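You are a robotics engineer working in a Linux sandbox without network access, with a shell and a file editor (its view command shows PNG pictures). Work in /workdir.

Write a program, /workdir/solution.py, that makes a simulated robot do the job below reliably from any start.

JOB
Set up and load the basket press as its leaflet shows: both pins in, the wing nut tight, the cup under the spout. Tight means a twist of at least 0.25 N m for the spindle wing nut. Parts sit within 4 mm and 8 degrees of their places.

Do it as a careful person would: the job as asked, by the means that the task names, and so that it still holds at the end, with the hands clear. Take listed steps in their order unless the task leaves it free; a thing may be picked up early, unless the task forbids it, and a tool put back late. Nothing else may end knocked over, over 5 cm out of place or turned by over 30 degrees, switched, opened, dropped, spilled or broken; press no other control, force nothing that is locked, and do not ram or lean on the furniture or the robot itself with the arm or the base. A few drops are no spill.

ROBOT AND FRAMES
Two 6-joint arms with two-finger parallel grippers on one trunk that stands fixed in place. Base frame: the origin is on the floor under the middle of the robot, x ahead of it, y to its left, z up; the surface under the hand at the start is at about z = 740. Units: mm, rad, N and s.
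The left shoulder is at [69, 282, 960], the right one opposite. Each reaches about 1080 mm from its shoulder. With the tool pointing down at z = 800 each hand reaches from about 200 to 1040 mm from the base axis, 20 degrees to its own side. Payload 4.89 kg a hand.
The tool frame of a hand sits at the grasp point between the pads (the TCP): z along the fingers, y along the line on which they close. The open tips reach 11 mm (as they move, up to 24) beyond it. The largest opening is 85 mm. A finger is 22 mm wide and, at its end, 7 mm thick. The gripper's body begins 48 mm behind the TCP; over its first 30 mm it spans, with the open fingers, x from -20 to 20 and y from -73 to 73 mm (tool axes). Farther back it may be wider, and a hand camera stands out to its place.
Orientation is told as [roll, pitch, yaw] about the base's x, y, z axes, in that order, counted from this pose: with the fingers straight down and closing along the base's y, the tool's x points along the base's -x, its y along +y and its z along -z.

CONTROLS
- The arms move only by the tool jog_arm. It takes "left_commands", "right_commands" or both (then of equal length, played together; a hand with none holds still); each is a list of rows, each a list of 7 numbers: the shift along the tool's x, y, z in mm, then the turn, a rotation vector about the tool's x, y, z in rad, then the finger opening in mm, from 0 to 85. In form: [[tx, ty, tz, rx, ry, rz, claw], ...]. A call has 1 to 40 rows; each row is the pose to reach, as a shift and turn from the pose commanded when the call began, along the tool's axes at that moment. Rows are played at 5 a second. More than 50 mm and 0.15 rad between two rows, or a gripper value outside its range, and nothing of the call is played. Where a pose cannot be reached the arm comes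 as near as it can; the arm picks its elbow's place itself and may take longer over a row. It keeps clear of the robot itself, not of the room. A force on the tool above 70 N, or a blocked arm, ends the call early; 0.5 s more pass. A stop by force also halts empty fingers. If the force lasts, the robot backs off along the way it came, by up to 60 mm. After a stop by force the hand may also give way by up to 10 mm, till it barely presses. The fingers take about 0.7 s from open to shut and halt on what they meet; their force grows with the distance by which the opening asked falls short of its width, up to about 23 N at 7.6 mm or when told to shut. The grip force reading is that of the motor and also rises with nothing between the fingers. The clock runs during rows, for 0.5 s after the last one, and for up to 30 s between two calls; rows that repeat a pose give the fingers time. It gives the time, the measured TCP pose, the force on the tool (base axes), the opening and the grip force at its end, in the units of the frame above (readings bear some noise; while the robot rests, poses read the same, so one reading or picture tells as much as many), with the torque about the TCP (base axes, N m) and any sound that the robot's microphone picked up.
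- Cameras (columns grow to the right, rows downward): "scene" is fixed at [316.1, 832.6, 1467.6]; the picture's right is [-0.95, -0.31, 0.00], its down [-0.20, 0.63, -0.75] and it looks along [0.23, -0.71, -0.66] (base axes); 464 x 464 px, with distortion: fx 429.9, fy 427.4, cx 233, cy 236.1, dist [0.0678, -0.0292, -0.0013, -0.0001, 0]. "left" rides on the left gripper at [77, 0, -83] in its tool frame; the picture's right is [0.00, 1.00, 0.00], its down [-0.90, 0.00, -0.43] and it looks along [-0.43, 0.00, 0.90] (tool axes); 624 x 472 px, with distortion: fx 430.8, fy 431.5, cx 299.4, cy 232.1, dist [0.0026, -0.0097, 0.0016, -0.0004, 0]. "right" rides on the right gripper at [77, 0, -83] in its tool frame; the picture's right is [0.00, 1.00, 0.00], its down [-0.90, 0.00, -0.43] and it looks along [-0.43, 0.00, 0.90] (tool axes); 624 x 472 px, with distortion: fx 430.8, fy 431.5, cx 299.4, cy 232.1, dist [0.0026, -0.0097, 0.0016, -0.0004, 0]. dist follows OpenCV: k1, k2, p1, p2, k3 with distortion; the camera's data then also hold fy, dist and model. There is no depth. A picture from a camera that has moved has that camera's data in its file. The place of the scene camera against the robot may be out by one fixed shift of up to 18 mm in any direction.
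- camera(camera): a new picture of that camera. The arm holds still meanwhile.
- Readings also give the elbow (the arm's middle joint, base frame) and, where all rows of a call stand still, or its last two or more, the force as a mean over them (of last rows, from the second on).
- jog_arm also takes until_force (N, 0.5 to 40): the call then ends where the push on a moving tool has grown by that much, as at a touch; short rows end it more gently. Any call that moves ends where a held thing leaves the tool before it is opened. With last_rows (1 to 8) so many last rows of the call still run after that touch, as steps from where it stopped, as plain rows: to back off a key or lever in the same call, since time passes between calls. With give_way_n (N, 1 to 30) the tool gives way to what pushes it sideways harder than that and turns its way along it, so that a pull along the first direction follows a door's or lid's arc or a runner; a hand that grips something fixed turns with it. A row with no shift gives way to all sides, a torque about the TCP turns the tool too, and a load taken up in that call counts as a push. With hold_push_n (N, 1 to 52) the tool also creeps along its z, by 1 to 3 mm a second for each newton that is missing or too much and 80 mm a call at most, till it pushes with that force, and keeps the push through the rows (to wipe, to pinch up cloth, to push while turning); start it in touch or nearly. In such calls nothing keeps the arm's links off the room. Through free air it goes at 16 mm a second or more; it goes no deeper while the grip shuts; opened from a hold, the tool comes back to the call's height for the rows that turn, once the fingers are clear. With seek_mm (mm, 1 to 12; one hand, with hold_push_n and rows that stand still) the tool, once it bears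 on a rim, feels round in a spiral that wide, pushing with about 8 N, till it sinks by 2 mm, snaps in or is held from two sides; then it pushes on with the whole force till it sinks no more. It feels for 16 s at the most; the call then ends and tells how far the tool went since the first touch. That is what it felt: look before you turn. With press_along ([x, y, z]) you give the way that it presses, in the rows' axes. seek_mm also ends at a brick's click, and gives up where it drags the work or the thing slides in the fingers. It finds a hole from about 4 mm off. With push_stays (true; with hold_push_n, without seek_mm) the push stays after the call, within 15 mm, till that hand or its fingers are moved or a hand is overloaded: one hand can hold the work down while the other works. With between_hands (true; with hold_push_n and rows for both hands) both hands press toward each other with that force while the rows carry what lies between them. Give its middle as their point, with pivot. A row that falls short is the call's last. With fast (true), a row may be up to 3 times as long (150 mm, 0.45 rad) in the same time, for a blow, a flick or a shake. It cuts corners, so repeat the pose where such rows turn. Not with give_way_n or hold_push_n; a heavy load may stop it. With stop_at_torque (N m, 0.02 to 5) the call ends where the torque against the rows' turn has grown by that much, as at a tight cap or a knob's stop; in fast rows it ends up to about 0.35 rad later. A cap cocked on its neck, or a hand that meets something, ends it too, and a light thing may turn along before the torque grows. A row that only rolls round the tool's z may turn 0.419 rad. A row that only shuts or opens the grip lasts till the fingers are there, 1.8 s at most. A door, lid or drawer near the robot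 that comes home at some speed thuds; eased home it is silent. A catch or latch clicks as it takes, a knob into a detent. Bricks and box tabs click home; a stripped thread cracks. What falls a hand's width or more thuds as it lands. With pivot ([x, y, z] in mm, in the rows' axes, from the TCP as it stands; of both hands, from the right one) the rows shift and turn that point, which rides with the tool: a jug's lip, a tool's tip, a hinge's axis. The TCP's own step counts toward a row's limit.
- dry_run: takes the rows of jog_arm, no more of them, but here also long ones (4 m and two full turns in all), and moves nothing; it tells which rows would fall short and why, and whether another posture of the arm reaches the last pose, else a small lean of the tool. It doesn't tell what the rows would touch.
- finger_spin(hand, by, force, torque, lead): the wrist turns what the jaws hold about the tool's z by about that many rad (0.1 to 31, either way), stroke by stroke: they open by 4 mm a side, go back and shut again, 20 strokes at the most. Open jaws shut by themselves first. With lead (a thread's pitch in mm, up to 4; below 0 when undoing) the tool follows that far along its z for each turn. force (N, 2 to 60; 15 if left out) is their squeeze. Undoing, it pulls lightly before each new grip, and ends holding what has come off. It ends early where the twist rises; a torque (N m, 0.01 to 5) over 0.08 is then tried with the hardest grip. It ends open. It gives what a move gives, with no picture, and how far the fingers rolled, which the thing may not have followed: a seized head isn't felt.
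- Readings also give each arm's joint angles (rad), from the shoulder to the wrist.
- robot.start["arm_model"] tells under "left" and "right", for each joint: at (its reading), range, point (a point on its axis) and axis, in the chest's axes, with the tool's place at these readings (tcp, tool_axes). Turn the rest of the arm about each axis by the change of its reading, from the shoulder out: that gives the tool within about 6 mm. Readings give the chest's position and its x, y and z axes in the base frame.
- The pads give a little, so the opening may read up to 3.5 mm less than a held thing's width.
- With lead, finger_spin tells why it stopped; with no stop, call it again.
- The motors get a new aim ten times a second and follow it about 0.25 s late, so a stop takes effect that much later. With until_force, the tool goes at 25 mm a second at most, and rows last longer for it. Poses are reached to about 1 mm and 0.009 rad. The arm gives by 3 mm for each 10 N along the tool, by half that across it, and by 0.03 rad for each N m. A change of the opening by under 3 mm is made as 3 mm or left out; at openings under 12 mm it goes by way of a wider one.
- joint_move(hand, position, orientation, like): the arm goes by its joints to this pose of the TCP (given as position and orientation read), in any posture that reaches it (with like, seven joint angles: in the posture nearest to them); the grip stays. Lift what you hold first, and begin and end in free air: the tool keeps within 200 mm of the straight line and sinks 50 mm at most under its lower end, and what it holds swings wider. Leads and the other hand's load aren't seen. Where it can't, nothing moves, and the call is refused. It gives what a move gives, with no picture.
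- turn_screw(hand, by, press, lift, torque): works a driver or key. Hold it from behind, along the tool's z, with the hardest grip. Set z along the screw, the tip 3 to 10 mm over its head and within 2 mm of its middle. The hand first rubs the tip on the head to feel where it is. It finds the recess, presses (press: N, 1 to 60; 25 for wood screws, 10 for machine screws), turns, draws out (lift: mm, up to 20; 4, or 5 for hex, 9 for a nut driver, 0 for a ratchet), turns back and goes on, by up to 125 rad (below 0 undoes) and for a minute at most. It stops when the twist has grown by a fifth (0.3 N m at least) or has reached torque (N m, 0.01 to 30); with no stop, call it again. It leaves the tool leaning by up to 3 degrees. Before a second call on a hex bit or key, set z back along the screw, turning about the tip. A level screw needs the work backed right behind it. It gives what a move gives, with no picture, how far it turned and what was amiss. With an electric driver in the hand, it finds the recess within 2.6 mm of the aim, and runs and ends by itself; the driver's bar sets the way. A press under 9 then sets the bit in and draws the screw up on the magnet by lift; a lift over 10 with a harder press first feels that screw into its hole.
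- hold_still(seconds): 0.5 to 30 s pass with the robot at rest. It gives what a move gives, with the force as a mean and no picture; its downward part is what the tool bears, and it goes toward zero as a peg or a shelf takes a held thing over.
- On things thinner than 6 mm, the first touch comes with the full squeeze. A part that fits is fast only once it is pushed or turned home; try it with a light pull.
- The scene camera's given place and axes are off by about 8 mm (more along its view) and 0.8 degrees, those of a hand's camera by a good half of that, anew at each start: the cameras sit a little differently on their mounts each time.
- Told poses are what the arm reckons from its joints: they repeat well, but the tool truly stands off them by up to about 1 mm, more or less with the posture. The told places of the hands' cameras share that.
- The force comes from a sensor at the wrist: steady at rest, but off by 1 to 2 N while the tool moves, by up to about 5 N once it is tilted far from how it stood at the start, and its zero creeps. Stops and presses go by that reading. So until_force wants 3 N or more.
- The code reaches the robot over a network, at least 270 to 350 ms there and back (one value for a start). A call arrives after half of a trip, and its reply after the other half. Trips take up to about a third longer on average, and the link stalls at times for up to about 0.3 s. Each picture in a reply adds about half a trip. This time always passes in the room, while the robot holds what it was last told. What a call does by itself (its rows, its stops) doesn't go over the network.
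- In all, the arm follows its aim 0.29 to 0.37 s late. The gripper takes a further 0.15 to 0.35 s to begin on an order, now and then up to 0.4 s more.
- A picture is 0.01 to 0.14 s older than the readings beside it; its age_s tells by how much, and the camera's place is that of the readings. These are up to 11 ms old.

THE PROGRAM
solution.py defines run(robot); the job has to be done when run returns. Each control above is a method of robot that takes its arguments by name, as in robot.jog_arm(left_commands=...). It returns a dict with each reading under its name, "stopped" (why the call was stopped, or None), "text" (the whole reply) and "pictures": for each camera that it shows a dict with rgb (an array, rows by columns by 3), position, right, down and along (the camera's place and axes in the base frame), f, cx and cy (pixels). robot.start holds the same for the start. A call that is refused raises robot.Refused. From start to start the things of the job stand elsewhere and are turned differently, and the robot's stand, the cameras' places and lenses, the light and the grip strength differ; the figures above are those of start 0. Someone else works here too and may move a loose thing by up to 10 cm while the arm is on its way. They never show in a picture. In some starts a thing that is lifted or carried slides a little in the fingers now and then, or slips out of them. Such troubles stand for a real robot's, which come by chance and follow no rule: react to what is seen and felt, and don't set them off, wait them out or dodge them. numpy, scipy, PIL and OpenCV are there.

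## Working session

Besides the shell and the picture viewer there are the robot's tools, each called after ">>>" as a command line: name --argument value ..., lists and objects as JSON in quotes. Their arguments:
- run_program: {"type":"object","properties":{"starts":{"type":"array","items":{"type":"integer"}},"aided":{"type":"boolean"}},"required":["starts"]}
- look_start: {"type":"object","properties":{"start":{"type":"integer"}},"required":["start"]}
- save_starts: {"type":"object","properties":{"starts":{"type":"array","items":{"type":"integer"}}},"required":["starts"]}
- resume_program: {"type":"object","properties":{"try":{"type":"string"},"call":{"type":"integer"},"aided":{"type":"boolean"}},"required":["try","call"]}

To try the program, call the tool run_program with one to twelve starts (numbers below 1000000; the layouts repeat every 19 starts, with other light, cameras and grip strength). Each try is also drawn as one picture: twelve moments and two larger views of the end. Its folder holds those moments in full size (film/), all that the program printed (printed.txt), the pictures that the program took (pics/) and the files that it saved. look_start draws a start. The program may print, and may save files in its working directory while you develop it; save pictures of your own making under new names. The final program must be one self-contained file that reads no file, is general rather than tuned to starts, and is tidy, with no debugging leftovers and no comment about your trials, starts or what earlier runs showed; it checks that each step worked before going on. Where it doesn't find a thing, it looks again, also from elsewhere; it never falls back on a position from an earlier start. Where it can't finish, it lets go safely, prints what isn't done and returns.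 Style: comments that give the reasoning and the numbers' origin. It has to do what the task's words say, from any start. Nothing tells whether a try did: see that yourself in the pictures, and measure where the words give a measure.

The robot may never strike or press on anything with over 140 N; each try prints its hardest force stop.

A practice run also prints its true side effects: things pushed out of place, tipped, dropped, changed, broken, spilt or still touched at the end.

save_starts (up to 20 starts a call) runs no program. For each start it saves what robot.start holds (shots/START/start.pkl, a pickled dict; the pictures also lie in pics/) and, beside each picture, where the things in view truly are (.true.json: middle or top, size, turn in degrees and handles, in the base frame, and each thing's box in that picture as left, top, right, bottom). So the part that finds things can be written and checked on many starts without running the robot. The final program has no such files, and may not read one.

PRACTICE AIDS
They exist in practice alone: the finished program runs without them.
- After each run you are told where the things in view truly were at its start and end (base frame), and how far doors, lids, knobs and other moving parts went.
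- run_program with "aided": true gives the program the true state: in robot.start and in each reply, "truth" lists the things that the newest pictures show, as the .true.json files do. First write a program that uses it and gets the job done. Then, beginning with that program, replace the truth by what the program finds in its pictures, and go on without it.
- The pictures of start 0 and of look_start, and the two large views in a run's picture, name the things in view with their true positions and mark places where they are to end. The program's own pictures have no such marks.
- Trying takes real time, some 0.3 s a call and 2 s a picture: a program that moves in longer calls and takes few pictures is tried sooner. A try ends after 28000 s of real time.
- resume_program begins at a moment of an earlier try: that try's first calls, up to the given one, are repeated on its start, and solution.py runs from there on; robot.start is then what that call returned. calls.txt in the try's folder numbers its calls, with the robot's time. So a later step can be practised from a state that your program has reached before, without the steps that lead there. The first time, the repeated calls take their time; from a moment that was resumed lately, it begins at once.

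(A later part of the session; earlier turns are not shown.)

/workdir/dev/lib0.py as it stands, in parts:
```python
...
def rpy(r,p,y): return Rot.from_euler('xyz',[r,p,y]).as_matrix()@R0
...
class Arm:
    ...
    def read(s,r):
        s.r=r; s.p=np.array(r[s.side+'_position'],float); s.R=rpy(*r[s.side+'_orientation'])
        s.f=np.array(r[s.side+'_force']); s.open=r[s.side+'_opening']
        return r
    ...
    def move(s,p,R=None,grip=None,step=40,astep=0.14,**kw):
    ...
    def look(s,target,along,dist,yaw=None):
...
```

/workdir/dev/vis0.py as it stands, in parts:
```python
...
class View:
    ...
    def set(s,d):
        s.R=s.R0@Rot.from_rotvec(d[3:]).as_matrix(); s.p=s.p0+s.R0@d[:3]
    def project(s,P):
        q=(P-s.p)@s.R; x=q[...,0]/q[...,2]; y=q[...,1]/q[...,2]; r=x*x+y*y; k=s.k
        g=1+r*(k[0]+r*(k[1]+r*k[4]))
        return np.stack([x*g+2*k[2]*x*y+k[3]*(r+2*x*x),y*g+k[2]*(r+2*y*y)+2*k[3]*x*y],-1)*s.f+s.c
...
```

```bash
mkdir -p /workdir/src; cd /workdir; cat > src/a_geom.py <<'E'
import cv2
import numpy as np
from scipy import fft, ndimage
from scipy.spatial.transform import Rotation

# --------------------------------------------------------------------------------------
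# Poses: 4 x 4 matrices, mm and rad.
# --------------------------------------------------------------------------------------
UP = np.array([0.0, 0.0, 1.0])
TOOL_DOWN = np.diag([-1.0, 1.0, -1.0, 1.0])  # the tool's axes at roll = pitch = yaw = 0


def pose(position=(0, 0, 0), turn=(0, 0, 0)):
    """A pose from a position and a rotation vector."""
    T = np.eye(4)
    T[:3, :3] = cv2.Rodrigues(np.array(turn, float))[0]
    T[:3, 3] = position
    return T


def flat(x=0.0, y=0.0, z=0.0, yaw=0.0):
    """An upright pose."""
    return pose((x, y, z), (0, 0, yaw))


def inv(T):
    out = np.eye(4)
    out[:3, :3] = T[:3, :3].T
    out[:3, 3] = -T[:3, :3].T @ T[:3, 3]
    return out


def apply(T, points):
    return np.asarray(points, float) @ T[:3, :3].T + T[:3, 3]


def shifted(T, by):
    """The pose moved along the base's axes."""
    out = T.copy()
    out[:3, 3] += by
    return out


def turn_of(T):
    return Rotation.from_matrix(T[:3, :3]).as_rotvec()


def yaw_of(T):
    return np.arctan2(T[1, 0] - T[0, 1], T[0, 0] + T[1, 1])


def tilt_of(T):
    return np.arccos(np.clip(T[2, 2], -1, 1))


def wrap(angle, period=2 * np.pi):
    return (angle + period / 2) % period - period / 2


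def unit(v):
    v = np.asarray(v, float)
    return v / np.maximum(np.linalg.norm(v, axis=-1, keepdims=True), 1e-9)


def gap(A, B):
    """Distance and angle between two poses."""
    D = inv(A) @ B
    return np.linalg.norm(D[:3, 3]), np.linalg.norm(turn_of(D))


def between(A, B, share):
    """The pose part of the way from A to B: straight line, steady turn."""
    D = inv(A) @ B
    return A @ pose(D[:3, 3] * share, turn_of(D) * share)


E
cat > src/b_shape.py <<'E'
# --------------------------------------------------------------------------------------
# Shapes: every thing is a stack of prisms, which gives both its edges and its bulk.
# --------------------------------------------------------------------------------------
def arc(radius, start=0.0, end=2 * np.pi, centre=(0, 0), count=None):
    full = abs(end - start) > 6.28
    count = count or int(np.clip(radius * abs(end - start) / 4, 20 if full else 8, 72))
    a = np.linspace(start, end, count, endpoint=not full)
    return np.c_[np.cos(a), np.sin(a)] * radius + centre


def disc(radius, x=0.0, y=0.0):
    return arc(radius, centre=(x, y))


def box(x0, x1, y0, y1):
    return np.array([(x0, y0), (x1, y0), (x1, y1), (x0, y1)], float)


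def turned(outline, angle):
    c, s = np.cos(angle), np.sin(angle)
    return outline @ np.array([[c, s], [-s, c]])


class Prism:
    """An outline (counter-clockwise) drawn out from z0 to z1, perhaps with a hole.

    edges names those that show in a picture: t(op), b(ottom), s(ides).
    """

    def __init__(self, outline, z0, z1, hole=None, edges="tbs"):
        self.outline, self.z0, self.z1, self.hole, self.edges = outline, z0, z1, hole, edges


class Shape:
    def __init__(self, prisms, step=2.0, voxel=0.5):
        self.prisms, self.step, self.voxel = prisms, step, voxel
        corners = np.vstack([np.c_[p.outline, np.full(len(p.outline), z)]
                             for p in prisms for z in (p.z0, p.z1)])
        self.low, self.high = corners.min(0), corners.max(0)
        self.middle = (self.low + self.high) / 2
        self.radius = np.linalg.norm(corners - self.middle, axis=1).max()
        self._sample_edges()
        self._grid = None

    def _sample_edges(self):
        """Each edge point keeps its direction and the normals of the faces that meet there."""
        rows = []
        for prism in self.prisms:
            loops = [prism.outline] + ([] if prism.hole is None else [prism.hole[::-1]])
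            for loop in loops:
                a = np.c_[loop, np.zeros(len(loop))]
                b = np.roll(a, -1, 0)
                along = unit(b - a)
                out = np.cross(along, UP)
                for i in range(len(a)):
                    n = max(1, int(np.linalg.norm(b[i] - a[i]) / self.step + 0.37))
                    for share in (np.arange(n) + 0.5) / n:
                        p = a[i] + share * (b[i] - a[i])
                        if "t" in prism.edges:
                            rows.append((*(p + UP * prism.z1), *along[i], *out[i], *UP, 1))
                        if "b" in prism.edges:
                            rows.append((*(p + UP * prism.z0), *along[i], *out[i], *-UP, 1))
                    if "s" in prism.edges and loop is prism.outline:
                        sharp = along[i] @ along[i - 1] < 0.7
                        n = max(1, int((prism.z1 - prism.z0) / self.step + 0.37))
                        for share in (np.arange(n) + 0.5) / n:
                            z = prism.z0 + share * (prism.z1 - prism.z0)
                            rows.append((*(a[i] + UP * z), *UP, *out[i], *out[i - 1], sharp))
        rows = np.array(rows, float).reshape(-1, 13)
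        self.points, self.along = rows[:, 0:3], rows[:, 3:6]
        self.face_a, self.face_b, self.sharp = rows[:, 6:9], rows[:, 9:12], rows[:, 12] > 0

    @property
    def grid(self):
        """The bulk as voxels, a little shrunk so that an edge does not hide itself."""
        if self._grid is None:
            size = np.ceil((self.high - self.low) / self.voxel).astype(int) + 1
            grid = np.zeros(size, bool)
            for prism in self.prisms:
                layer = np.zeros((size[1], size[0]), np.uint8)
                for loop, value in ((prism.outline, 1), (prism.hole, 0)):
                    if loop is not None:
                        cells = np.round((loop - self.low[:2]) / self.voxel * 16).astype(np.int32)
                        cv2.fillPoly(layer, [cells], value, shift=4)
                k0, k1 = np.round((np.array([prism.z0, prism.z1]) - self.low[2]) / self.voxel)
                grid[:, :, int(k0):int(k1) + 1] |= layer.T[:, :, None] > 0
            self._grid = ndimage.binary_erosion(grid)
        return self._grid

    def contains(self, points):
        cells = np.round((points - self.low) / self.voxel).astype(int)
        inside = ((cells >= 0) & (cells < self.grid.shape)).all(-1)
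        inside[inside] = self.grid[tuple(cells[inside].T)]
        return inside

    def hides(self, points, eye):
        """Which points the bulk hides from the eye (all in the shape's own frame)."""
        way = eye - points
        length = np.linalg.norm(way, axis=1)
        way = way / length[:, None]
        safe = np.where(np.abs(way) < 1e-9, 1e-9, way)
        t0, t1 = (self.low - points) / safe, (self.high - points) / safe
        enter = np.maximum(np.minimum(t0, t1).max(1), 1.5 * self.voxel)
        leave = np.minimum(np.maximum(t0, t1).min(1), length)
        hidden = enter < leave
        if hidden.any():
            enter, leave = enter[hidden, None], leave[hidden, None]
            steps = np.arange(0, (leave - enter).max(), max(1.0, self.voxel))
            t = np.minimum(enter + steps, leave)
            hidden[hidden] = self.contains(points[hidden, None] + way[hidden, None] * t[..., None]).any(1)
        return hidden

    def seen_from(self, eye):
        """Indices of the edge points that show: creases, and outlines of round faces."""
        way = eye - self.points
        a, b = (way * self.face_a).sum(1) > 0, (way * self.face_b).sum(1) > 0
        index = np.flatnonzero(np.where(self.sharp, a | b, a != b))
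        return index[~self.hides(self.points[index], eye)]


E
cat > dev/shapes_try.py <<'E'
def mk_press(d):
    P=[Prism(box(d['bx0'],d['bx1'],-d['by'],d['by']),0,d['bz'],edges='b')]
    for x in (d['boltx0'],d['boltx1']):
        for y in (-d['bolty'],d['bolty']): P.append(Prism(disc(d['boltr'],x,y),6,d['boltz'],edges='t'))
    P.append(Prism(arc(d['ringo'],centre=(d['ringx'],0),count=40),5.8,d['ringz'],hole=arc(d['ringi'],centre=(d['ringx'],0),count=40),edges='t'))
    a=0.23
    P.append(Prism(np.vstack([arc(d['tro'],-np.pi+a,np.pi-a,count=72),arc(d['tri'],np.pi-a,-np.pi+a,count=72)]),66,d['trz'],edges='t'))
    P.append(Prism(arc(d['tro'],count=72),d['trb'],66,edges='b'))
    P.append(Prism(box(d['spx'],-66,-d['spy'],d['spy']),63,d['spz'],edges='t'))
    for y in (-d['posty'],d['posty']): P.append(Prism(disc(d['postr'],0,y),6,d['postz'],hole=disc(d['hole'],0,y),edges='ts'))
    P.append(Prism(disc(d['spr']),66,190,edges='s'))
    P.append(Prism(disc(d['tipr']),190,d['tipz'],edges='t'))
    return Shape(P,step=3,voxel=1)
D_press=dict(bx0=-145,bx1=89,by=102,bz=6,boltx0=-134.7,boltx1=79.5,bolty=92,boltr=5.5,boltz=10,ringo=27,ringi=24,ringx=-117,ringz=6.2,tro=69,tri=65,trz=76,trb=60,spx=-101,spy=15,spz=72,posty=76.5,postr=7.5,hole=3.3,postz=110.5,spr=6.5,tipr=4.5,tipz=195)
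def mk_half(d):
    P=[]
    for k in range(10):
        a=(k-4.5)*d['pitch']/100
        P.append(Prism(turned(box(d['ri'],d['ro'],-d['w'],d['w']),a),0,d['h'],edges='ts'))
    for z0,z1 in ((d['h0'],d['h1']),(d['h2'],d['h3'])):
        P.append(Prism(np.vstack([arc(d['rh'],-1.53,1.53,count=40),arc(d['ro']-0.3,1.53,-1.53,count=40)]),z0,z1,edges='tb'))
    for s in (-1,1):
        P.append(Prism(disc(d['lr'],d['lx'],s*d['ly']),d['lz0'],d['lz1'],hole=disc(d['lh'],d['lx'],s*d['ly']),edges='tb'))
    return Shape(P)
D_silver=dict(pitch=30.8,ri=54,ro=60,w=7,h=72,h0=12,h1=22,h2=50,h3=60,rh=62,lr=8.5,lx=0,ly=76.3,lz0=53,lz1=60,lh=4)
D_black=dict(D_silver,lz0=45,lz1=52)
def mk_board(d):
    a=np.arcsin(d['off']/d['r']); b=np.arcsin(d['off']/d['n'])
    return Shape([Prism(np.vstack([arc(d['r'],-np.pi/2+a,np.pi/2-a,count=40),arc(d['n'],np.pi/2-b,-np.pi/2+b,count=10)]),0,d['h'])])
D_board=dict(r=50.5,n=8.5,off=0.5,h=14)
def mk_block(d): return Shape([Prism(box(-d['l'],d['l'],-d['w'],d['w']),0,d['h'])])
D_block=dict(l=37,w=11,h=26)
def mk_plate(d): return Shape([Prism(arc(d['r'],count=48),0,d['t'],edges='tb'),Prism(arc(d['hub'],count=24),d['t'],d['h'],hole=disc(d['hole']),edges='tbs')])
D_plate=dict(r=32.5,t=8,hub=15,h=22,hole=7.3)
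def mk_nut(d): return Shape([Prism(arc(d['hub'],count=24),0,d['h'],hole=disc(d['hole'])),Prism(box(d['hub']-1,d['l'],-d['w'],d['w']),d['z0'],d['z1']),Prism(box(-d['l'],1-d['hub'],-d['w'],d['w']),d['z0'],d['z1'])])
D_nut=dict(hub=13,h=22,hole=7,l=30,w=4.5,z0=6,z1=24)
def mk_cup(d): return Shape([Prism(arc(d['r'],count=40),21,d['h'],hole=arc(d['ri'],count=40),edges='t'),Prism(arc(d['rb'],count=40),0,21,edges='b')])
D_cup=dict(r=24,ri=22.5,h=42,rb=22)
def mk_pin(d): return Shape([Prism(disc(d['hr']),0,d['hl']),Prism(disc(d['sr']),-d['sl'],0,edges='s'),Prism(disc(d['tr']),-d['tl'],-d['sl'],edges='b')],step=1.5)
D_pin=dict(hr=7,hl=18,sr=3,sl=27,tr=1.3,tl=32)
E
cat > dev/meas.py <<'E'
import pickle,sys
for f in ('../src/a_geom.py','../src/b_shape.py','shapes_try.py'): exec(open(f).read())
from vis0 import View
log=pickle.load(open('log0.pkl','rb'))
V=[View(l['pic']) for l in log]
def match(v,S,T,reach):
    idx=S.seen_from(apply(inv(T),v.p))
    P=apply(T,S.points[idx]); uv=v.project(P); t=v.project(P+S.along[idx]@T[:3,:3].T)-uv
    ok=(uv[:,0]>5)&(uv[:,0]<618)&(uv[:,1]>5)&(uv[:,1]<466)&(np.linalg.norm(t,axis=1)>0.25)&~((uv[:,1]>300)&((uv[:,0]<170)|(uv[:,0]>425)))
    idx,uv,t=idx[ok],uv[ok],unit(t[ok]); n=t[:,::-1]*[1,-1]
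    if len(idx)==0: return idx,uv,n,np.zeros(0)
    s=np.arange(-reach-1,reach+1.01,0.5)
    g=(uv[:,None]+n[:,None]*s[None,:,None]).astype(np.float32)
    pr=sum(cv2.remap(v.img,(g+k*t[:,None]).astype(np.float32),None,cv2.INTER_CUBIC) for k in (-1,0,1))/3
    m=np.linalg.norm(pr[:,2:]-pr[:,:-2],axis=2); s=s[1:-1]
    pk=(m[:,1:-1]>=m[:,:-2])&(m[:,1:-1]>m[:,2:])&(m[:,1:-1]>6)
    sc=pk*np.minimum(m[:,1:-1],30)*np.exp(-0.5*(s[1:-1]/(reach*0.6))**2)
    k=sc.argmax(1)+1; r=np.arange(len(k)); a,b,c=m[r,k-1],m[r,k],m[r,k+1]
    off=s[k]+0.25*(a-c)/np.minimum(a-2*b+c,-1e-6)
    ok=sc.max(1)>0
    return idx[ok],(uv+n*off[:,None])[ok],n[ok],b[ok]
def fit(mk,D,base,views,free,cal=False,deltas=None,reaches=(6,4,3,2,2,2),dof=(0,1,5)):
    D=dict(D); T=base.copy()
    for it,reach in enumerate(reaches):
        S=mk(D); ms=[match(V[i],S,T,reach) for i in views]
        def res(S,T): return np.concatenate([((V[i].project(apply(T,S.points[m[0]]))-m[1])*m[2]).sum(1) for i,m in zip(views,ms)])
        r=res(S,T); J=[]; pri=[]
        def mv(T,x): return shifted(pose((0,0,0),x[3:])@shifted(T,-T[:3,3]),T[:3,3]+x[:3])
        for k in dof:
            e=np.zeros(6); e[k]=1e-4; J.append((res(S,mv(T,e))-r)/1e-4); pri.append(1e-3)
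        fr=free if it>=1 else []
        for k in fr:
            S2=mk(dict(D,**{k:D[k]+1e-4})); J.append((res(S2,T)-r)/1e-4 if len(S2.points)==len(S.points) else 0*r); pri.append(0.5)
        if cal:
            for side in deltas:
                for k in range(6):
                    e=np.zeros(6); e[k]=1e-5; setd({**deltas,side:deltas[side]+e}); J.append((res(S,T)-r)/1e-5); pri.append(0.01)
            setd(deltas)
        J=np.array(J).T; x=np.zeros(J.shape[1])
        for _ in range(8):
            w=1/(1+((r+J@x)/(reach*0.25))**2); H=J.T@(J*w[:,None])+np.diag(pri); x=-np.linalg.solve(H,J.T@(w*r))
        e=np.zeros(6); e[list(dof)]=x[:len(dof)]; T=mv(T,e); o=len(dof)
        for k in fr: D[k]+=x[o]; o+=1
        if cal:
            for side in deltas: deltas[side]=deltas[side]+x[o:o+6]; o+=6
            setd(deltas)
    print('n',len(r),'med',np.median(np.abs(r+J@x)).round(3),'pos',T[:3,3].round(2),'yaw',np.degrees(yaw_of(T)).round(2),{k:round(float(v),2) for k,v in D.items()})
    return D,T
def setd(d):
    for l,v in zip(log,V): v.set(d[l['side']])
def draw(items,views,out,z=3,half=110,cols=3):
    ims=[]
    for i in views:
        v=V[i]; im=cv2.resize(v.rgb[...,::-1],None,fx=z,fy=z,interpolation=cv2.INTER_CUBIC)
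        for S,T in items:
            uv=v.project(apply(T,S.points[S.seen_from(apply(inv(T),v.p))]))
            for p in uv: cv2.circle(im,tuple(np.round(((p+0.5)*z-0.5)*8).astype(int)),8,(0,255,0),-1,shift=3)
        S,T=items[0]; c=(v.project(apply(T,S.middle))*z).astype(int)
        ims.append(cv2.getRectSubPix(im,(2*half*z,2*half*z),(float(c[0]),float(c[1])))[::-1,::-1])
    while len(ims)%cols: ims.append(ims[0]*0)
    cv2.imwrite(out,np.vstack([np.hstack(ims[k:k+cols]) for k in range(0,len(ims),cols)]))
if __name__=='__main__':
    deltas={'left':np.array([-2,.25,-6.05,-.0023,-.0036,.0038]),'right':np.zeros(6)}; setd(deltas)
    views=list(range(10))
    D,T=fit(mk_press,D_press,flat(635.8,61.2,740,0.003),views,[k for k in D_press if k not in('bz',)],cal=True,deltas=deltas,reaches=(4,4,3,2,2,2))
    D,T=fit(mk_press,D,T,views+list(range(26,32)),[],cal=True,deltas=deltas,reaches=(12,8,6,4,3,2))
    D,T=fit(mk_press,D,T,views+list(range(26,32)),[k for k in D_press if k not in('bz',)],cal=True,deltas=deltas,reaches=(2,2,2,2))
    print(deltas); pickle.dump((deltas,D,T),open('cal0.pkl','wb'))
    draw([(mk_press(D),T)],[0,5,7,29],'../view/m.png',z=2,half=200,cols=2)
E
cd dev; time python3 meas.py
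```

```text
n 6966 med 0.191 pos [635.83  61.32 740.  ] yaw -0.07 {'bx0': -145.0, 'bx1': 89.0, 'by': 103.35, 'bz': 6.0, 'boltx0': -135.76, 'boltx1': 80.22, 'bolty': 92.95, 'boltr': 5.42, 'boltz': 10.89, 'ringo': 27.74, 'ringi': 24.17, 'ringx': -116.81, 'ringz': 7.45, 'tro': 68.76, 'tri': 68.78, 'trz': 74.58, 'trb': 63.12, 'spx': -101.39, 'spy': 14.64, 'spz': 71.93, 'posty': 76.95, 'postr': 7.45, 'hole': 3.35, 'postz': 111.69, 'spr': 6.89, 'tipr': 5.13, 'tipz': 196.18}
n 11066 med 0.308 pos [635.72  61.21 740.  ] yaw -0.03 {'bx0': -145.0, 'bx1': 89.0, 'by': 103.35, 'bz': 6.0, 'boltx0': -135.76, 'boltx1': 80.22, 'bolty': 92.95, 'boltr': 5.42, 'boltz': 10.89, 'ringo': 27.74, 'ringi': 24.17, 'ringx': -116.81, 'ringz': 7.45, 'tro': 68.76, 'tri': 68.78, 'trz': 74.58, 'trb': 63.12, 'spx': -101.39, 'spy': 14.64, 'spz': 71.93, 'posty': 76.95, 'postr': 7.45, 'hole': 3.35, 'postz': 111.69, 'spr': 6.89, 'tipr': 5.13, 'tipz': 196.18}
n 11069 med 0.306 pos [635.73  61.22 740.  ] yaw -0.03 {'bx0': -145.0, 'bx1': 89.0, 'by': 103.56, 'bz': 6.0, 'boltx0': -135.96, 'boltx1': 80.24, 'bolty': 93.06, 'boltr': 5.41, 'boltz': 10.92, 'ringo': 27.75, 'ringi': 24.25, 'ringx': -116.98, 'ringz': 7.46, 'tro': 68.84, 'tri': 68.87, 'trz': 74.62, 'trb': 63.24, 'spx': -101.59, 'spy': 14.62, 'spz': 71.94, 'posty': 77.09, 'postr': 7.47, 'hole': 3.36, 'postz': 111.73, 'spr': 6.92, 'tipr': 5.13, 'tipz': 196.33}
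{'left': array([-1.17369891e+00,  9.17369957e-01, -8.79031050e+00, -8.08443482e-04,
       -7.06638639e-03,  7.57746141e-03]), 'right': array([ 3.19149370e+00,  9.72866099e-01, -6.50284948e+00, -4.66127053e-03,
       -1.42297975e-03,  6.90999247e-03])}
real	0m10.420s
user	0m10.858s
sys	0m0.499s
```

View /workdir/view/m.png

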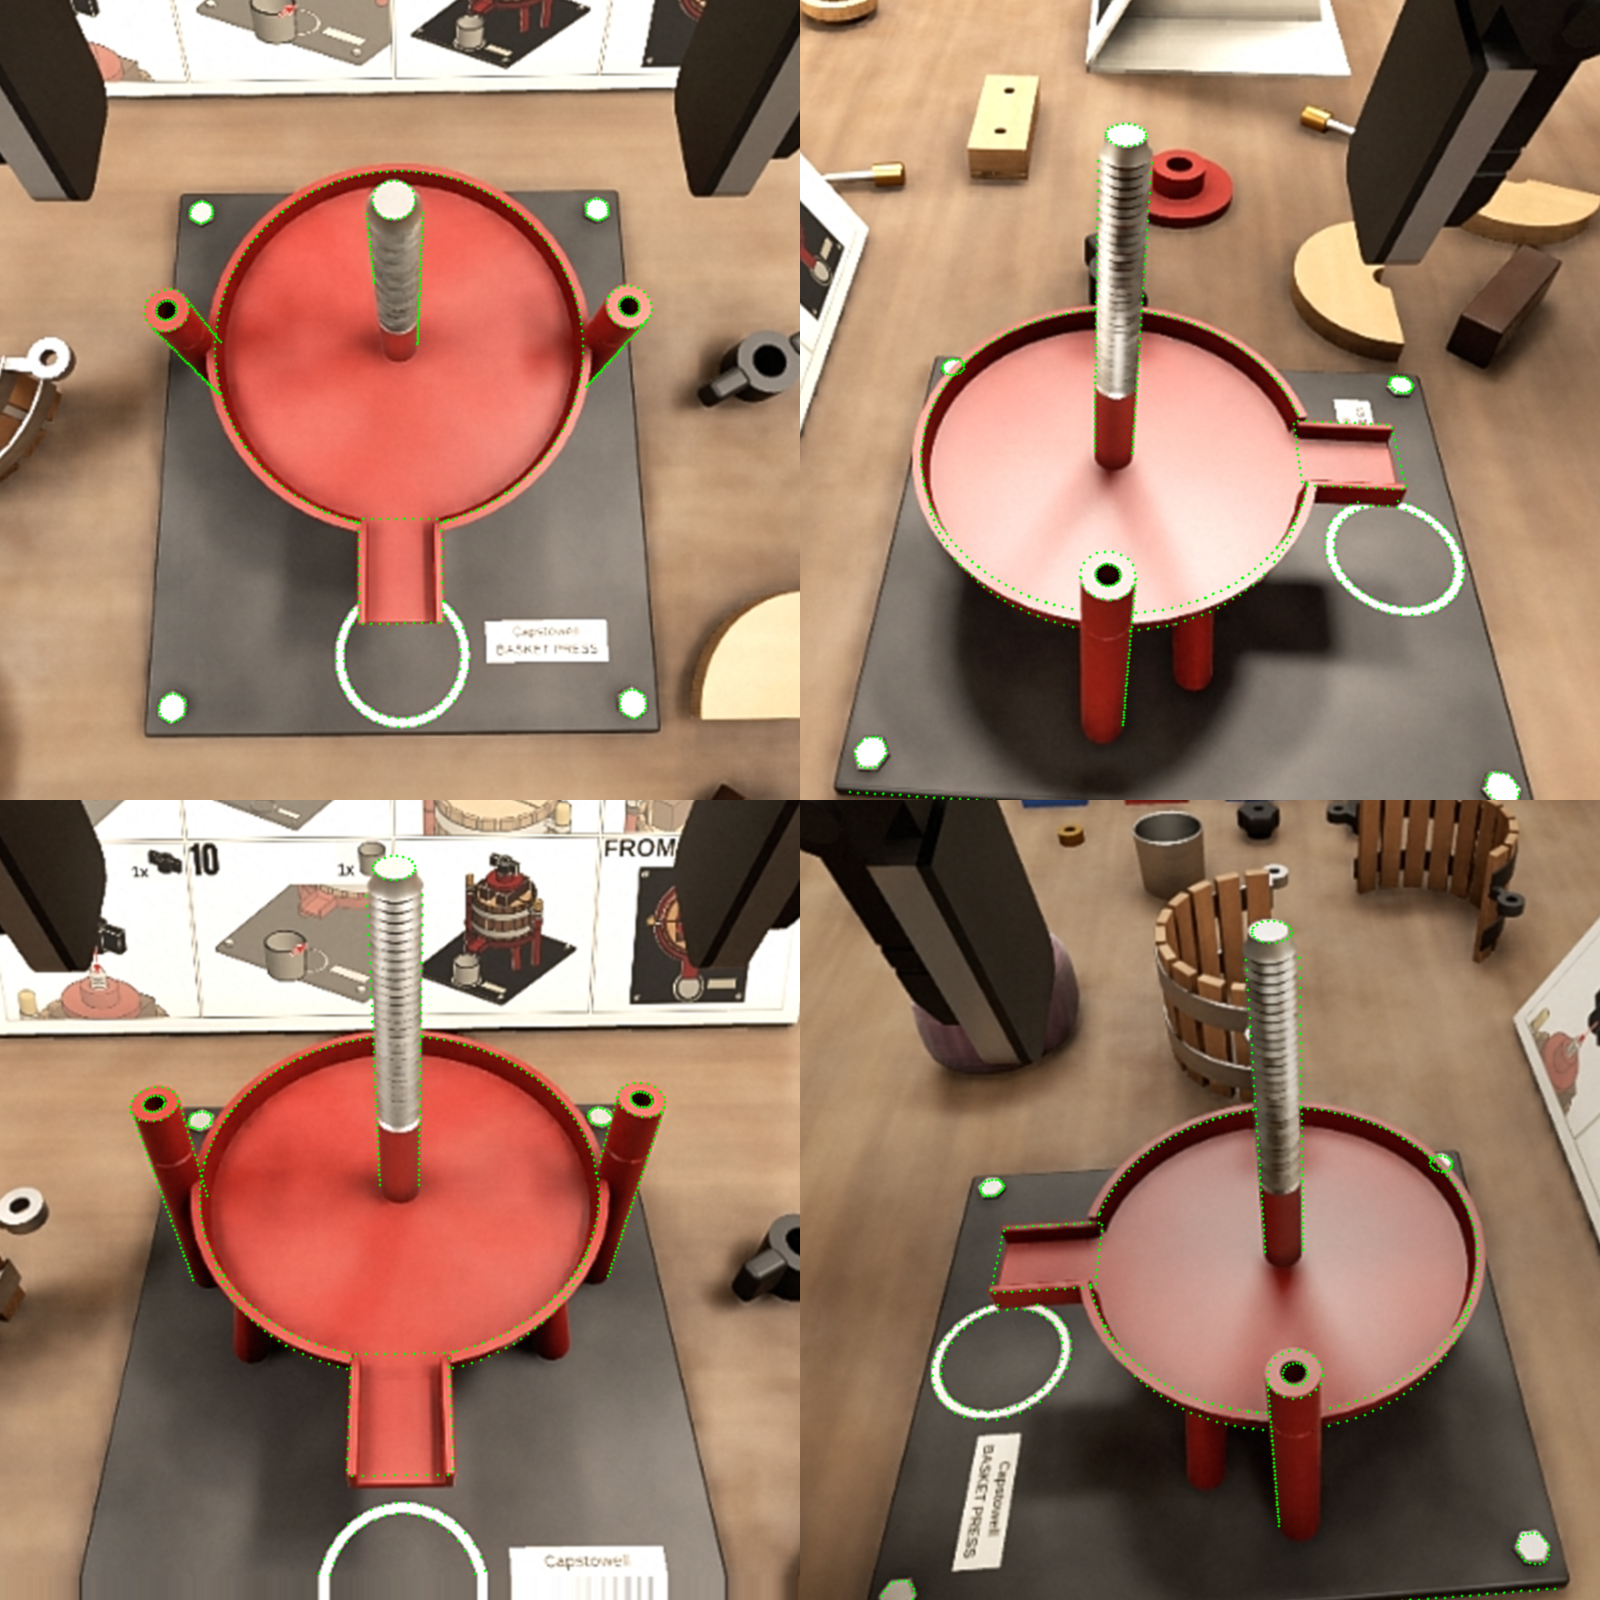

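```bash
cd /workdir/dev; sed -i "s/0,d\['bz'\],edges='b')\]/0,d['bz'],edges='t')]/" shapes_try.py; cat > meas2.py <<'E'
from meas import *
deltas,D,T=pickle.load(open('cal0.pkl','rb')); setd(deltas)
D.update(tri=68.5,tro=72,trb=61,bx0=-146,bx1=90,by=103,bz=6.5)
views=list(range(10))+[10,11,12,13,14,25]+list(range(26,36))+[38,39,40,41]
D,T=fit(mk_press,D,T,views,[k for k in D_press],cal=True,deltas=deltas,reaches=(3,3,2,2,2,2,2,2))
print(deltas); pickle.dump((deltas,D,T),open('cal1.pkl','wb'))
r=np.radians
out={}
for name,mk,D0,T0,vs in (
 ('silver',mk_half,D_silver,flat(638.8,274,740,r(175.6)),[10,11,12,13,14,0,9]),
 ('black',mk_half,D_black,flat(737.6,385,740,r(35.7)),[15,16,17,18,10,12]),
 ('board',mk_board,D_board,flat(409-25*np.sin(r(22)),-186-25*np.cos(r(22)),740,r(68)),[38,39,40,41,36]),
 ('block',mk_block,D_block,flat(436,-92,740,r(51)),[40,41,38,39]),
 ('plate',mk_plate,D_plate,flat(603,-199,740,0),[34,35,32,33,39,41]),
 ('nut',mk_nut,D_nut,flat(638,-101,740,r(-62)),[32,33,34,35,9,7,0,41]),
 ('cup',mk_cup,D_cup,flat(576,452,740,0),[19,20,22,23,24]),
 ('pin',mk_pin,D_pin,flat(496,-271,747,r(52-90))@pose((0,0,0),(0,r(90),0))@flat(0,0,7),[36,37,34]),
 ):
    print(name)
    Dn,Tn=fit(mk,D0,T0,vs,[],reaches=(8,6,4))
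    Dn,Tn=fit(mk,Dn,Tn,vs,list(D0),reaches=(4,4,3,3,2,2))
    out[name]=(mk(Dn),Tn,vs)
    draw([out[name][:2]],vs[:2],f'../view/d_{name}.png',z=2 if name in('silver','black') else 3,half=165 if name in('silver','black') else 110,cols=2)
I=[cv2.imread(f'../view/d_{n}.png') for n in out]
cv2.imwrite('../view/m1.png',np.vstack(I[:2]))
cv2.imwrite('../view/m2.png',cv2.resize(np.vstack([np.hstack(I[k:k+2]) for k in (2,4,6)]),None,fx=0.7,fy=0.7,interpolation=cv2.INTER_AREA))
E
time python3 meas2.py
```

```text
n 15438 med 0.295 pos [635.7   61.24 740.  ] yaw 0.03 {'bx0': -146.45, 'bx1': 92.32, 'by': 104.02, 'bz': 5.71, 'boltx0': -135.87, 'boltx1': 80.27, 'bolty': 93.04, 'boltr': 5.41, 'boltz': 11.0, 'ringo': 27.74, 'ringi': 24.24, 'ringx': -116.93, 'ringz': 7.47, 'tro': 72.06, 'tri': 68.88, 'trz': 74.64, 'trb': 64.28, 'spx': -101.6, 'spy': 14.63, 'spz': 71.89, 'posty': 77.11, 'postr': 7.49, 'hole': 3.35, 'postz': 111.68, 'spr': 6.89, 'tipr': 5.14, 'tipz': 196.27}
{'left': array([-1.26270684e+00,  7.96862734e-01, -8.76346366e+00, -1.12865727e-03,
       -6.71572926e-03,  6.76511796e-03]), 'right': array([ 3.51955411e+00,  3.91179016e-01, -6.73772717e+00, -6.62472228e-03,
       -2.12714246e-03,  5.65374912e-03])}
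silver
n 6972 med 0.874 pos [640.15 274.24 740.  ] yaw 175.3 {'pitch': 30.8, 'ri': 54.0, 'ro': 60.0, 'w': 7.0, 'h': 72.0, 'h0': 12.0, 'h1': 22.0, 'h2': 50.0, 'h3': 60.0, 'rh': 62.0, 'lr': 8.5, 'lx': 0.0, 'ly': 76.3, 'lz0': 53.0, 'lz1': 60.0, 'lh': 4.0}
n 6768 med 0.244 pos [639.23 274.38 740.  ] yaw 175.33 {'pitch': 31.41, 'ri': 53.63, 'ro': 58.93, 'w': 6.52, 'h': 71.51, 'h0': 10.19, 'h1': 24.11, 'h2': 47.0, 'h3': 61.18, 'rh': 60.3, 'lr': 8.19, 'lx': 0.14, 'ly': 76.93, 'lz0': 54.41, 'lz1': 60.96, 'lh': 3.42}
black
n 5799 med 0.789 pos [736.54 384.19 740.  ] yaw 35.48 {'pitch': 30.8, 'ri': 54.0, 'ro': 60.0, 'w': 7.0, 'h': 72.0, 'h0': 12.0, 'h1': 22.0, 'h2': 50.0, 'h3': 60.0, 'rh': 62.0, 'lr': 8.5, 'lx': 0.0, 'ly': 76.3, 'lz0': 45.0, 'lz1': 52.0, 'lh': 4.0}
n 5819 med 0.259 pos [737.47 384.74 740.  ] yaw 35.7 {'pitch': 31.44, 'ri': 53.51, 'ro': 58.74, 'w': 6.58, 'h': 71.59, 'h0': 10.64, 'h1': 24.72, 'h2': 47.65, 'h3': 61.45, 'rh': 60.35, 'lr': 8.06, 'lx': -0.04, 'ly': 76.97, 'lz0': 46.59, 'lz1': 53.36, 'lh': 3.54}
board
n 819 med 0.957 pos [ 399.57 -210.35  740.  ] yaw 68.56 {'r': 50.5, 'n': 8.5, 'off': 0.5, 'h': 14.0}
n 813 med 0.45 pos [ 399.68 -210.14  740.  ] yaw 68.46 {'r': 50.08, 'n': 8.62, 'off': 1.02, 'h': 13.72}
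block
n 504 med 0.821 pos [435.89 -91.76 740.  ] yaw 51.17 {'l': 37.0, 'w': 11.0, 'h': 26.0}
n 476 med 0.305 pos [435.47 -92.01 740.  ] yaw 51.26 {'l': 36.54, 'w': 10.59, 'h': 25.89}
plate
n 983 med 1.037 pos [ 601.86 -197.97  740.  ] yaw 1.41 {'r': 32.5, 't': 8.0, 'hub': 15.0, 'h': 22.0, 'hole': 7.3}
n 1063 med 0.257 pos [ 602.98 -198.56  740.  ] yaw -0.15 {'r': 33.88, 't': 8.22, 'hub': 15.98, 'h': 22.14, 'hole': 7.9}
nut
n 1292 med 1.348 pos [ 638.23 -100.45  740.  ] yaw -61.76 {'hub': 13.0, 'h': 22.0, 'hole': 7.0, 'l': 30.0, 'w': 4.5, 'z0': 6.0, 'z1': 24.0}
n 1280 med 0.614 pos [ 638.69 -100.74  740.  ] yaw -62.14 {'hub': 14.29, 'h': 21.76, 'hole': 7.42, 'l': 29.53, 'w': 3.78, 'z0': 4.71, 'z1': 22.74}
cup
n 619 med 0.616 pos [576.32 452.75 740.  ] yaw -0.22 {'r': 24.0, 'ri': 22.5, 'h': 42.0, 'rb': 22.0}
n 607 med 0.346 pos [576.52 452.78 740.  ] yaw -2.16 {'r': 23.99, 'ri': 22.47, 'h': 41.4, 'rb': 21.26}
pin
n 253 med 0.754 pos [ 501.32 -275.26  747.  ] yaw -36.99 {'hr': 7.0, 'hl': 18.0, 'sr': 3.0, 'sl': 27.0, 'tr': 1.3, 'tl': 32.0}
n 219 med 0.406 pos [ 501.45 -275.4   747.  ] yaw -36.82 {'hr': 6.96, 'hl': 16.64, 'sr': 2.78, 'sl': 27.0, 'tr': 1.37, 'tl': 31.94}
real	0m17.134s
user	0m18.485s
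sys	0m0.664s
```

View /workdir/view/m1.png

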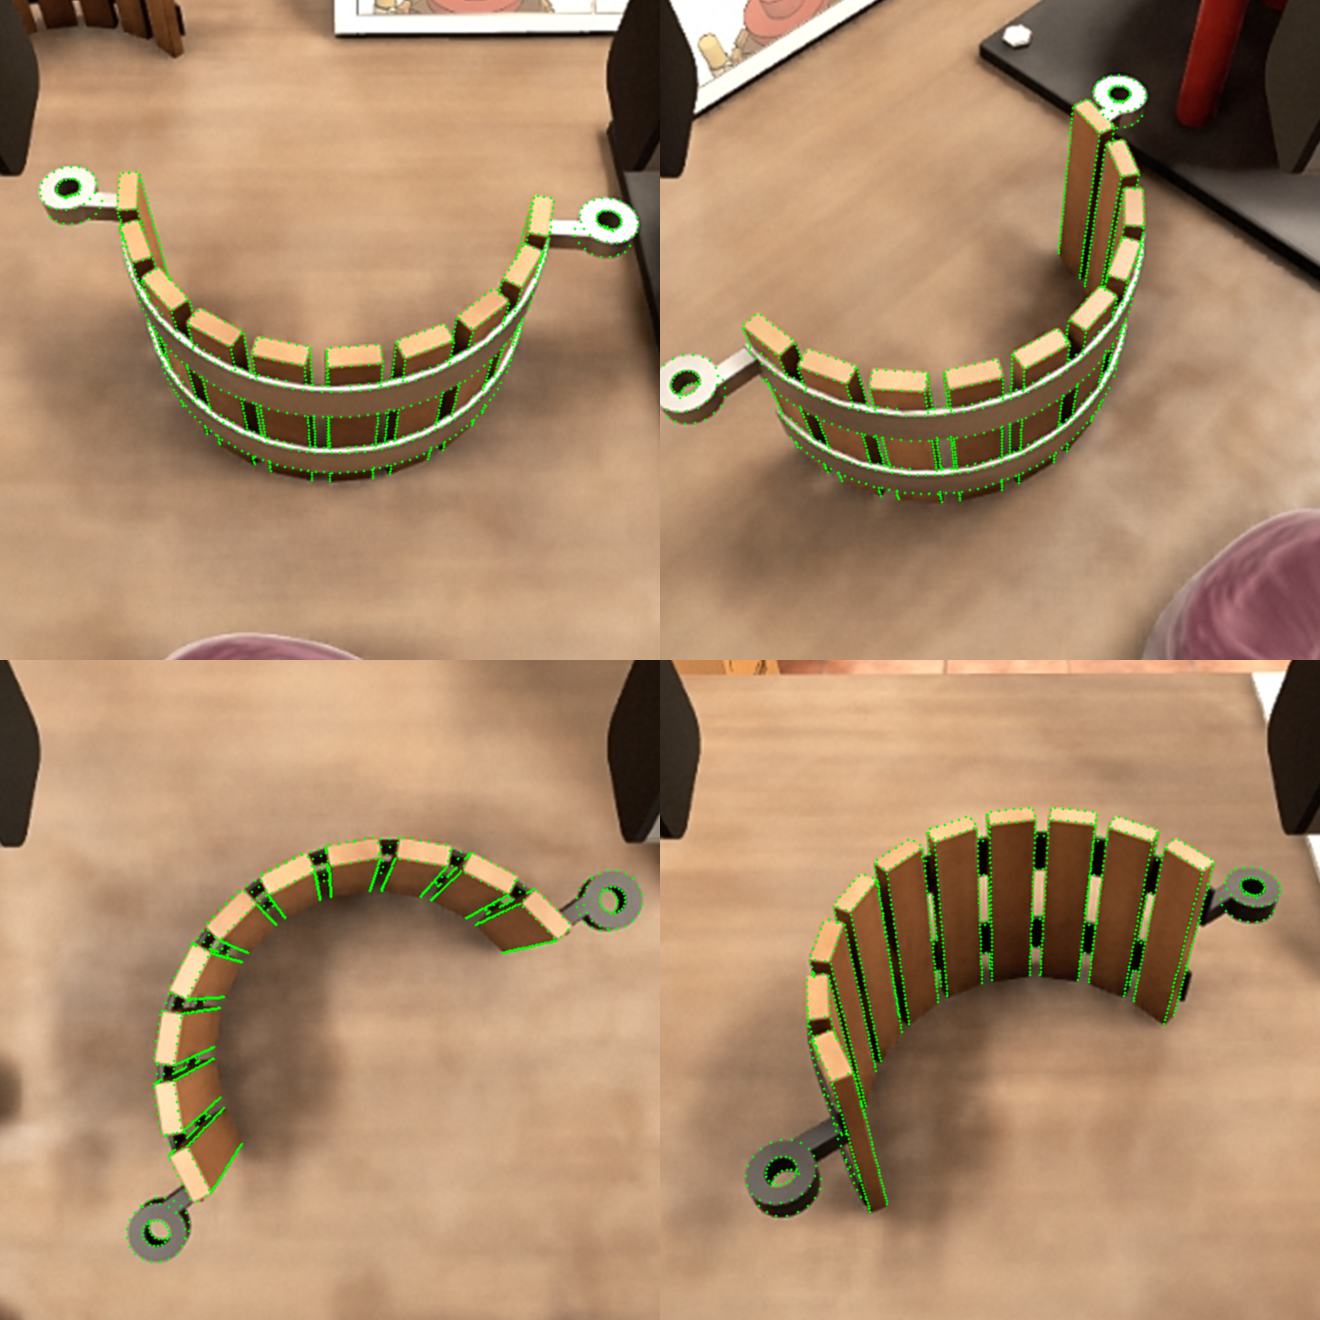

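View /workdir/view/m2.png

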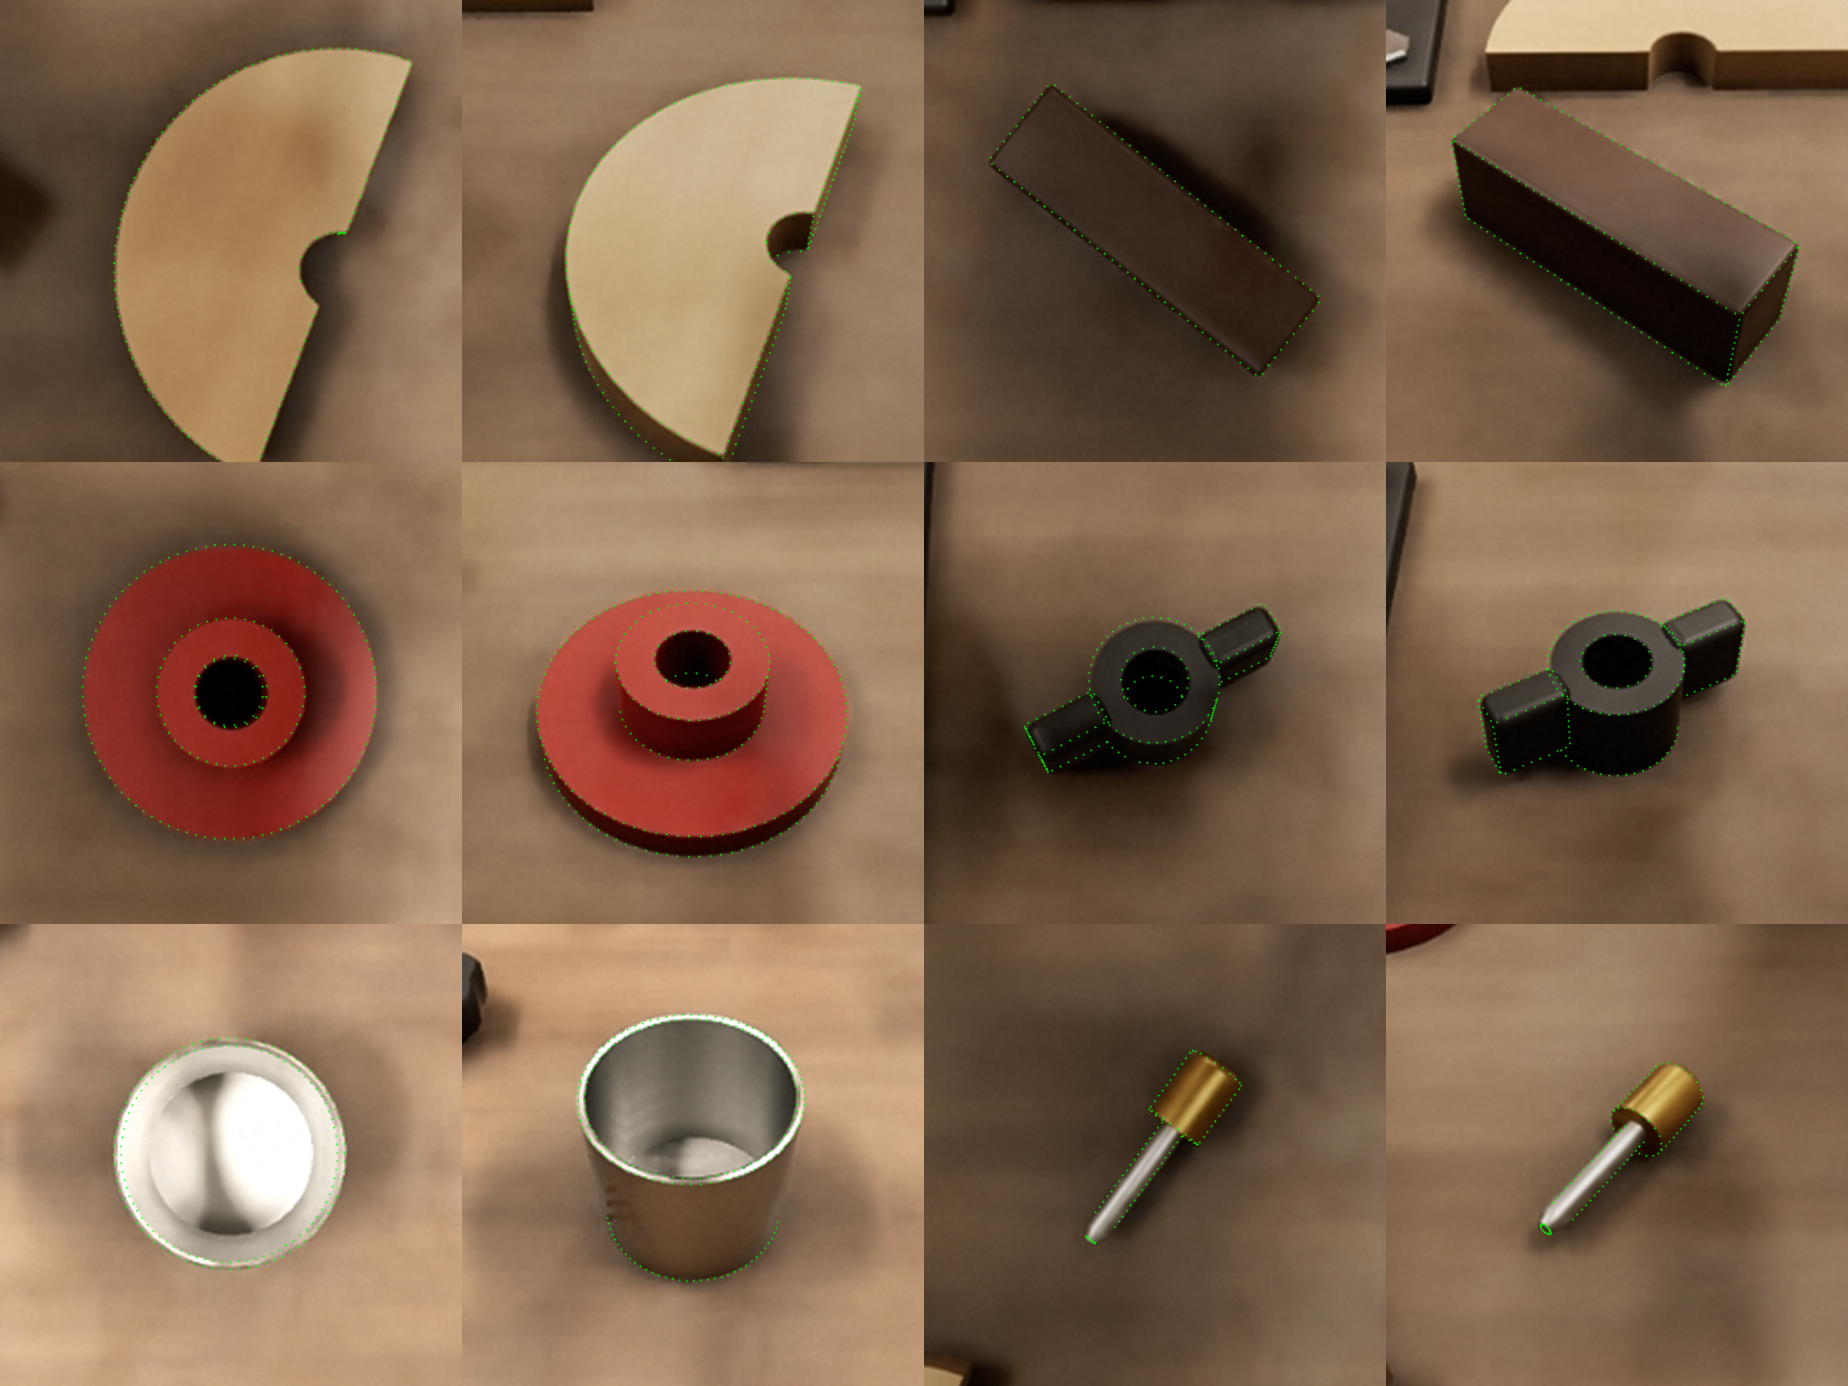

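```bash
cd /workdir; cat > dev/e3.py <<'E'
def run(robot):
    L=Arm(robot,'left'); Rr=Arm(robot,'right')
    log=[]
    def snap(A,tag):
        pic=robot.camera(camera=A.side)['pictures'][A.side]
        log.append(dict(tag=tag,side=A.side,pic=pic,r={k:v for k,v in last[0].items() if k not in('pictures','truth')}))
    last=[None]
    def mv(A,*a,**k):
        last[0]=A.move(*a,**k); return last[0]
    mv(Rr,[450,-300,1170])
    mv(L,[480,200,1050],rpy(0,0,np.pi/2))
    p,R=Rr.look([480,200,1110],[0,1,0],380); mv(Rr,p,R)
    for g in (85,50,15):
        mv(L,L.p,L.R,grip=g); snap(Rr,f'front{g}'); snap(L,f'own{g}')
    mv(L,[480,200,1050],rpy(0,0,0),grip=50); snap(Rr,'side50')
    mv(L,[480,200,1050],rpy(0,0,-np.pi/2),grip=50); snap(Rr,'back50')
    mv(L,[480,200,1050],rpy(0,0,0),grip=50)
    p,R=Rr.look([350,300,1200],[-0.3,1,0],680); mv(Rr,p,R); snap(Rr,'arm')
    mv(Rr,[450,-400,1170],rpy(0,0,0))
    mv(L,[380,250,800],rpy(0,0,0),grip=85)
    for g in (85,74,60,48,30,15,0):
        mv(L,[380,250,775],rpy(0,0,0),grip=g)
        r=mv(L,[380,250,740],rpy(0,0,0),step=2,until_force=4)
        print(g,L.open,L.p,L.f,r['stopped'])
        if g==85: print(r['text'])
    mv(L,[380,250,900],rpy(0,0,0),grip=85)
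    print(robot.dry_run(left_commands=[[-900,0,0,0,0,0,85]]))
    pickle.dump((log,robot.start['arm_model']),open('log.pkl','wb'))
E
cat dev/lib0.py dev/e3.py > solution.py
```

```text
(no output)
```

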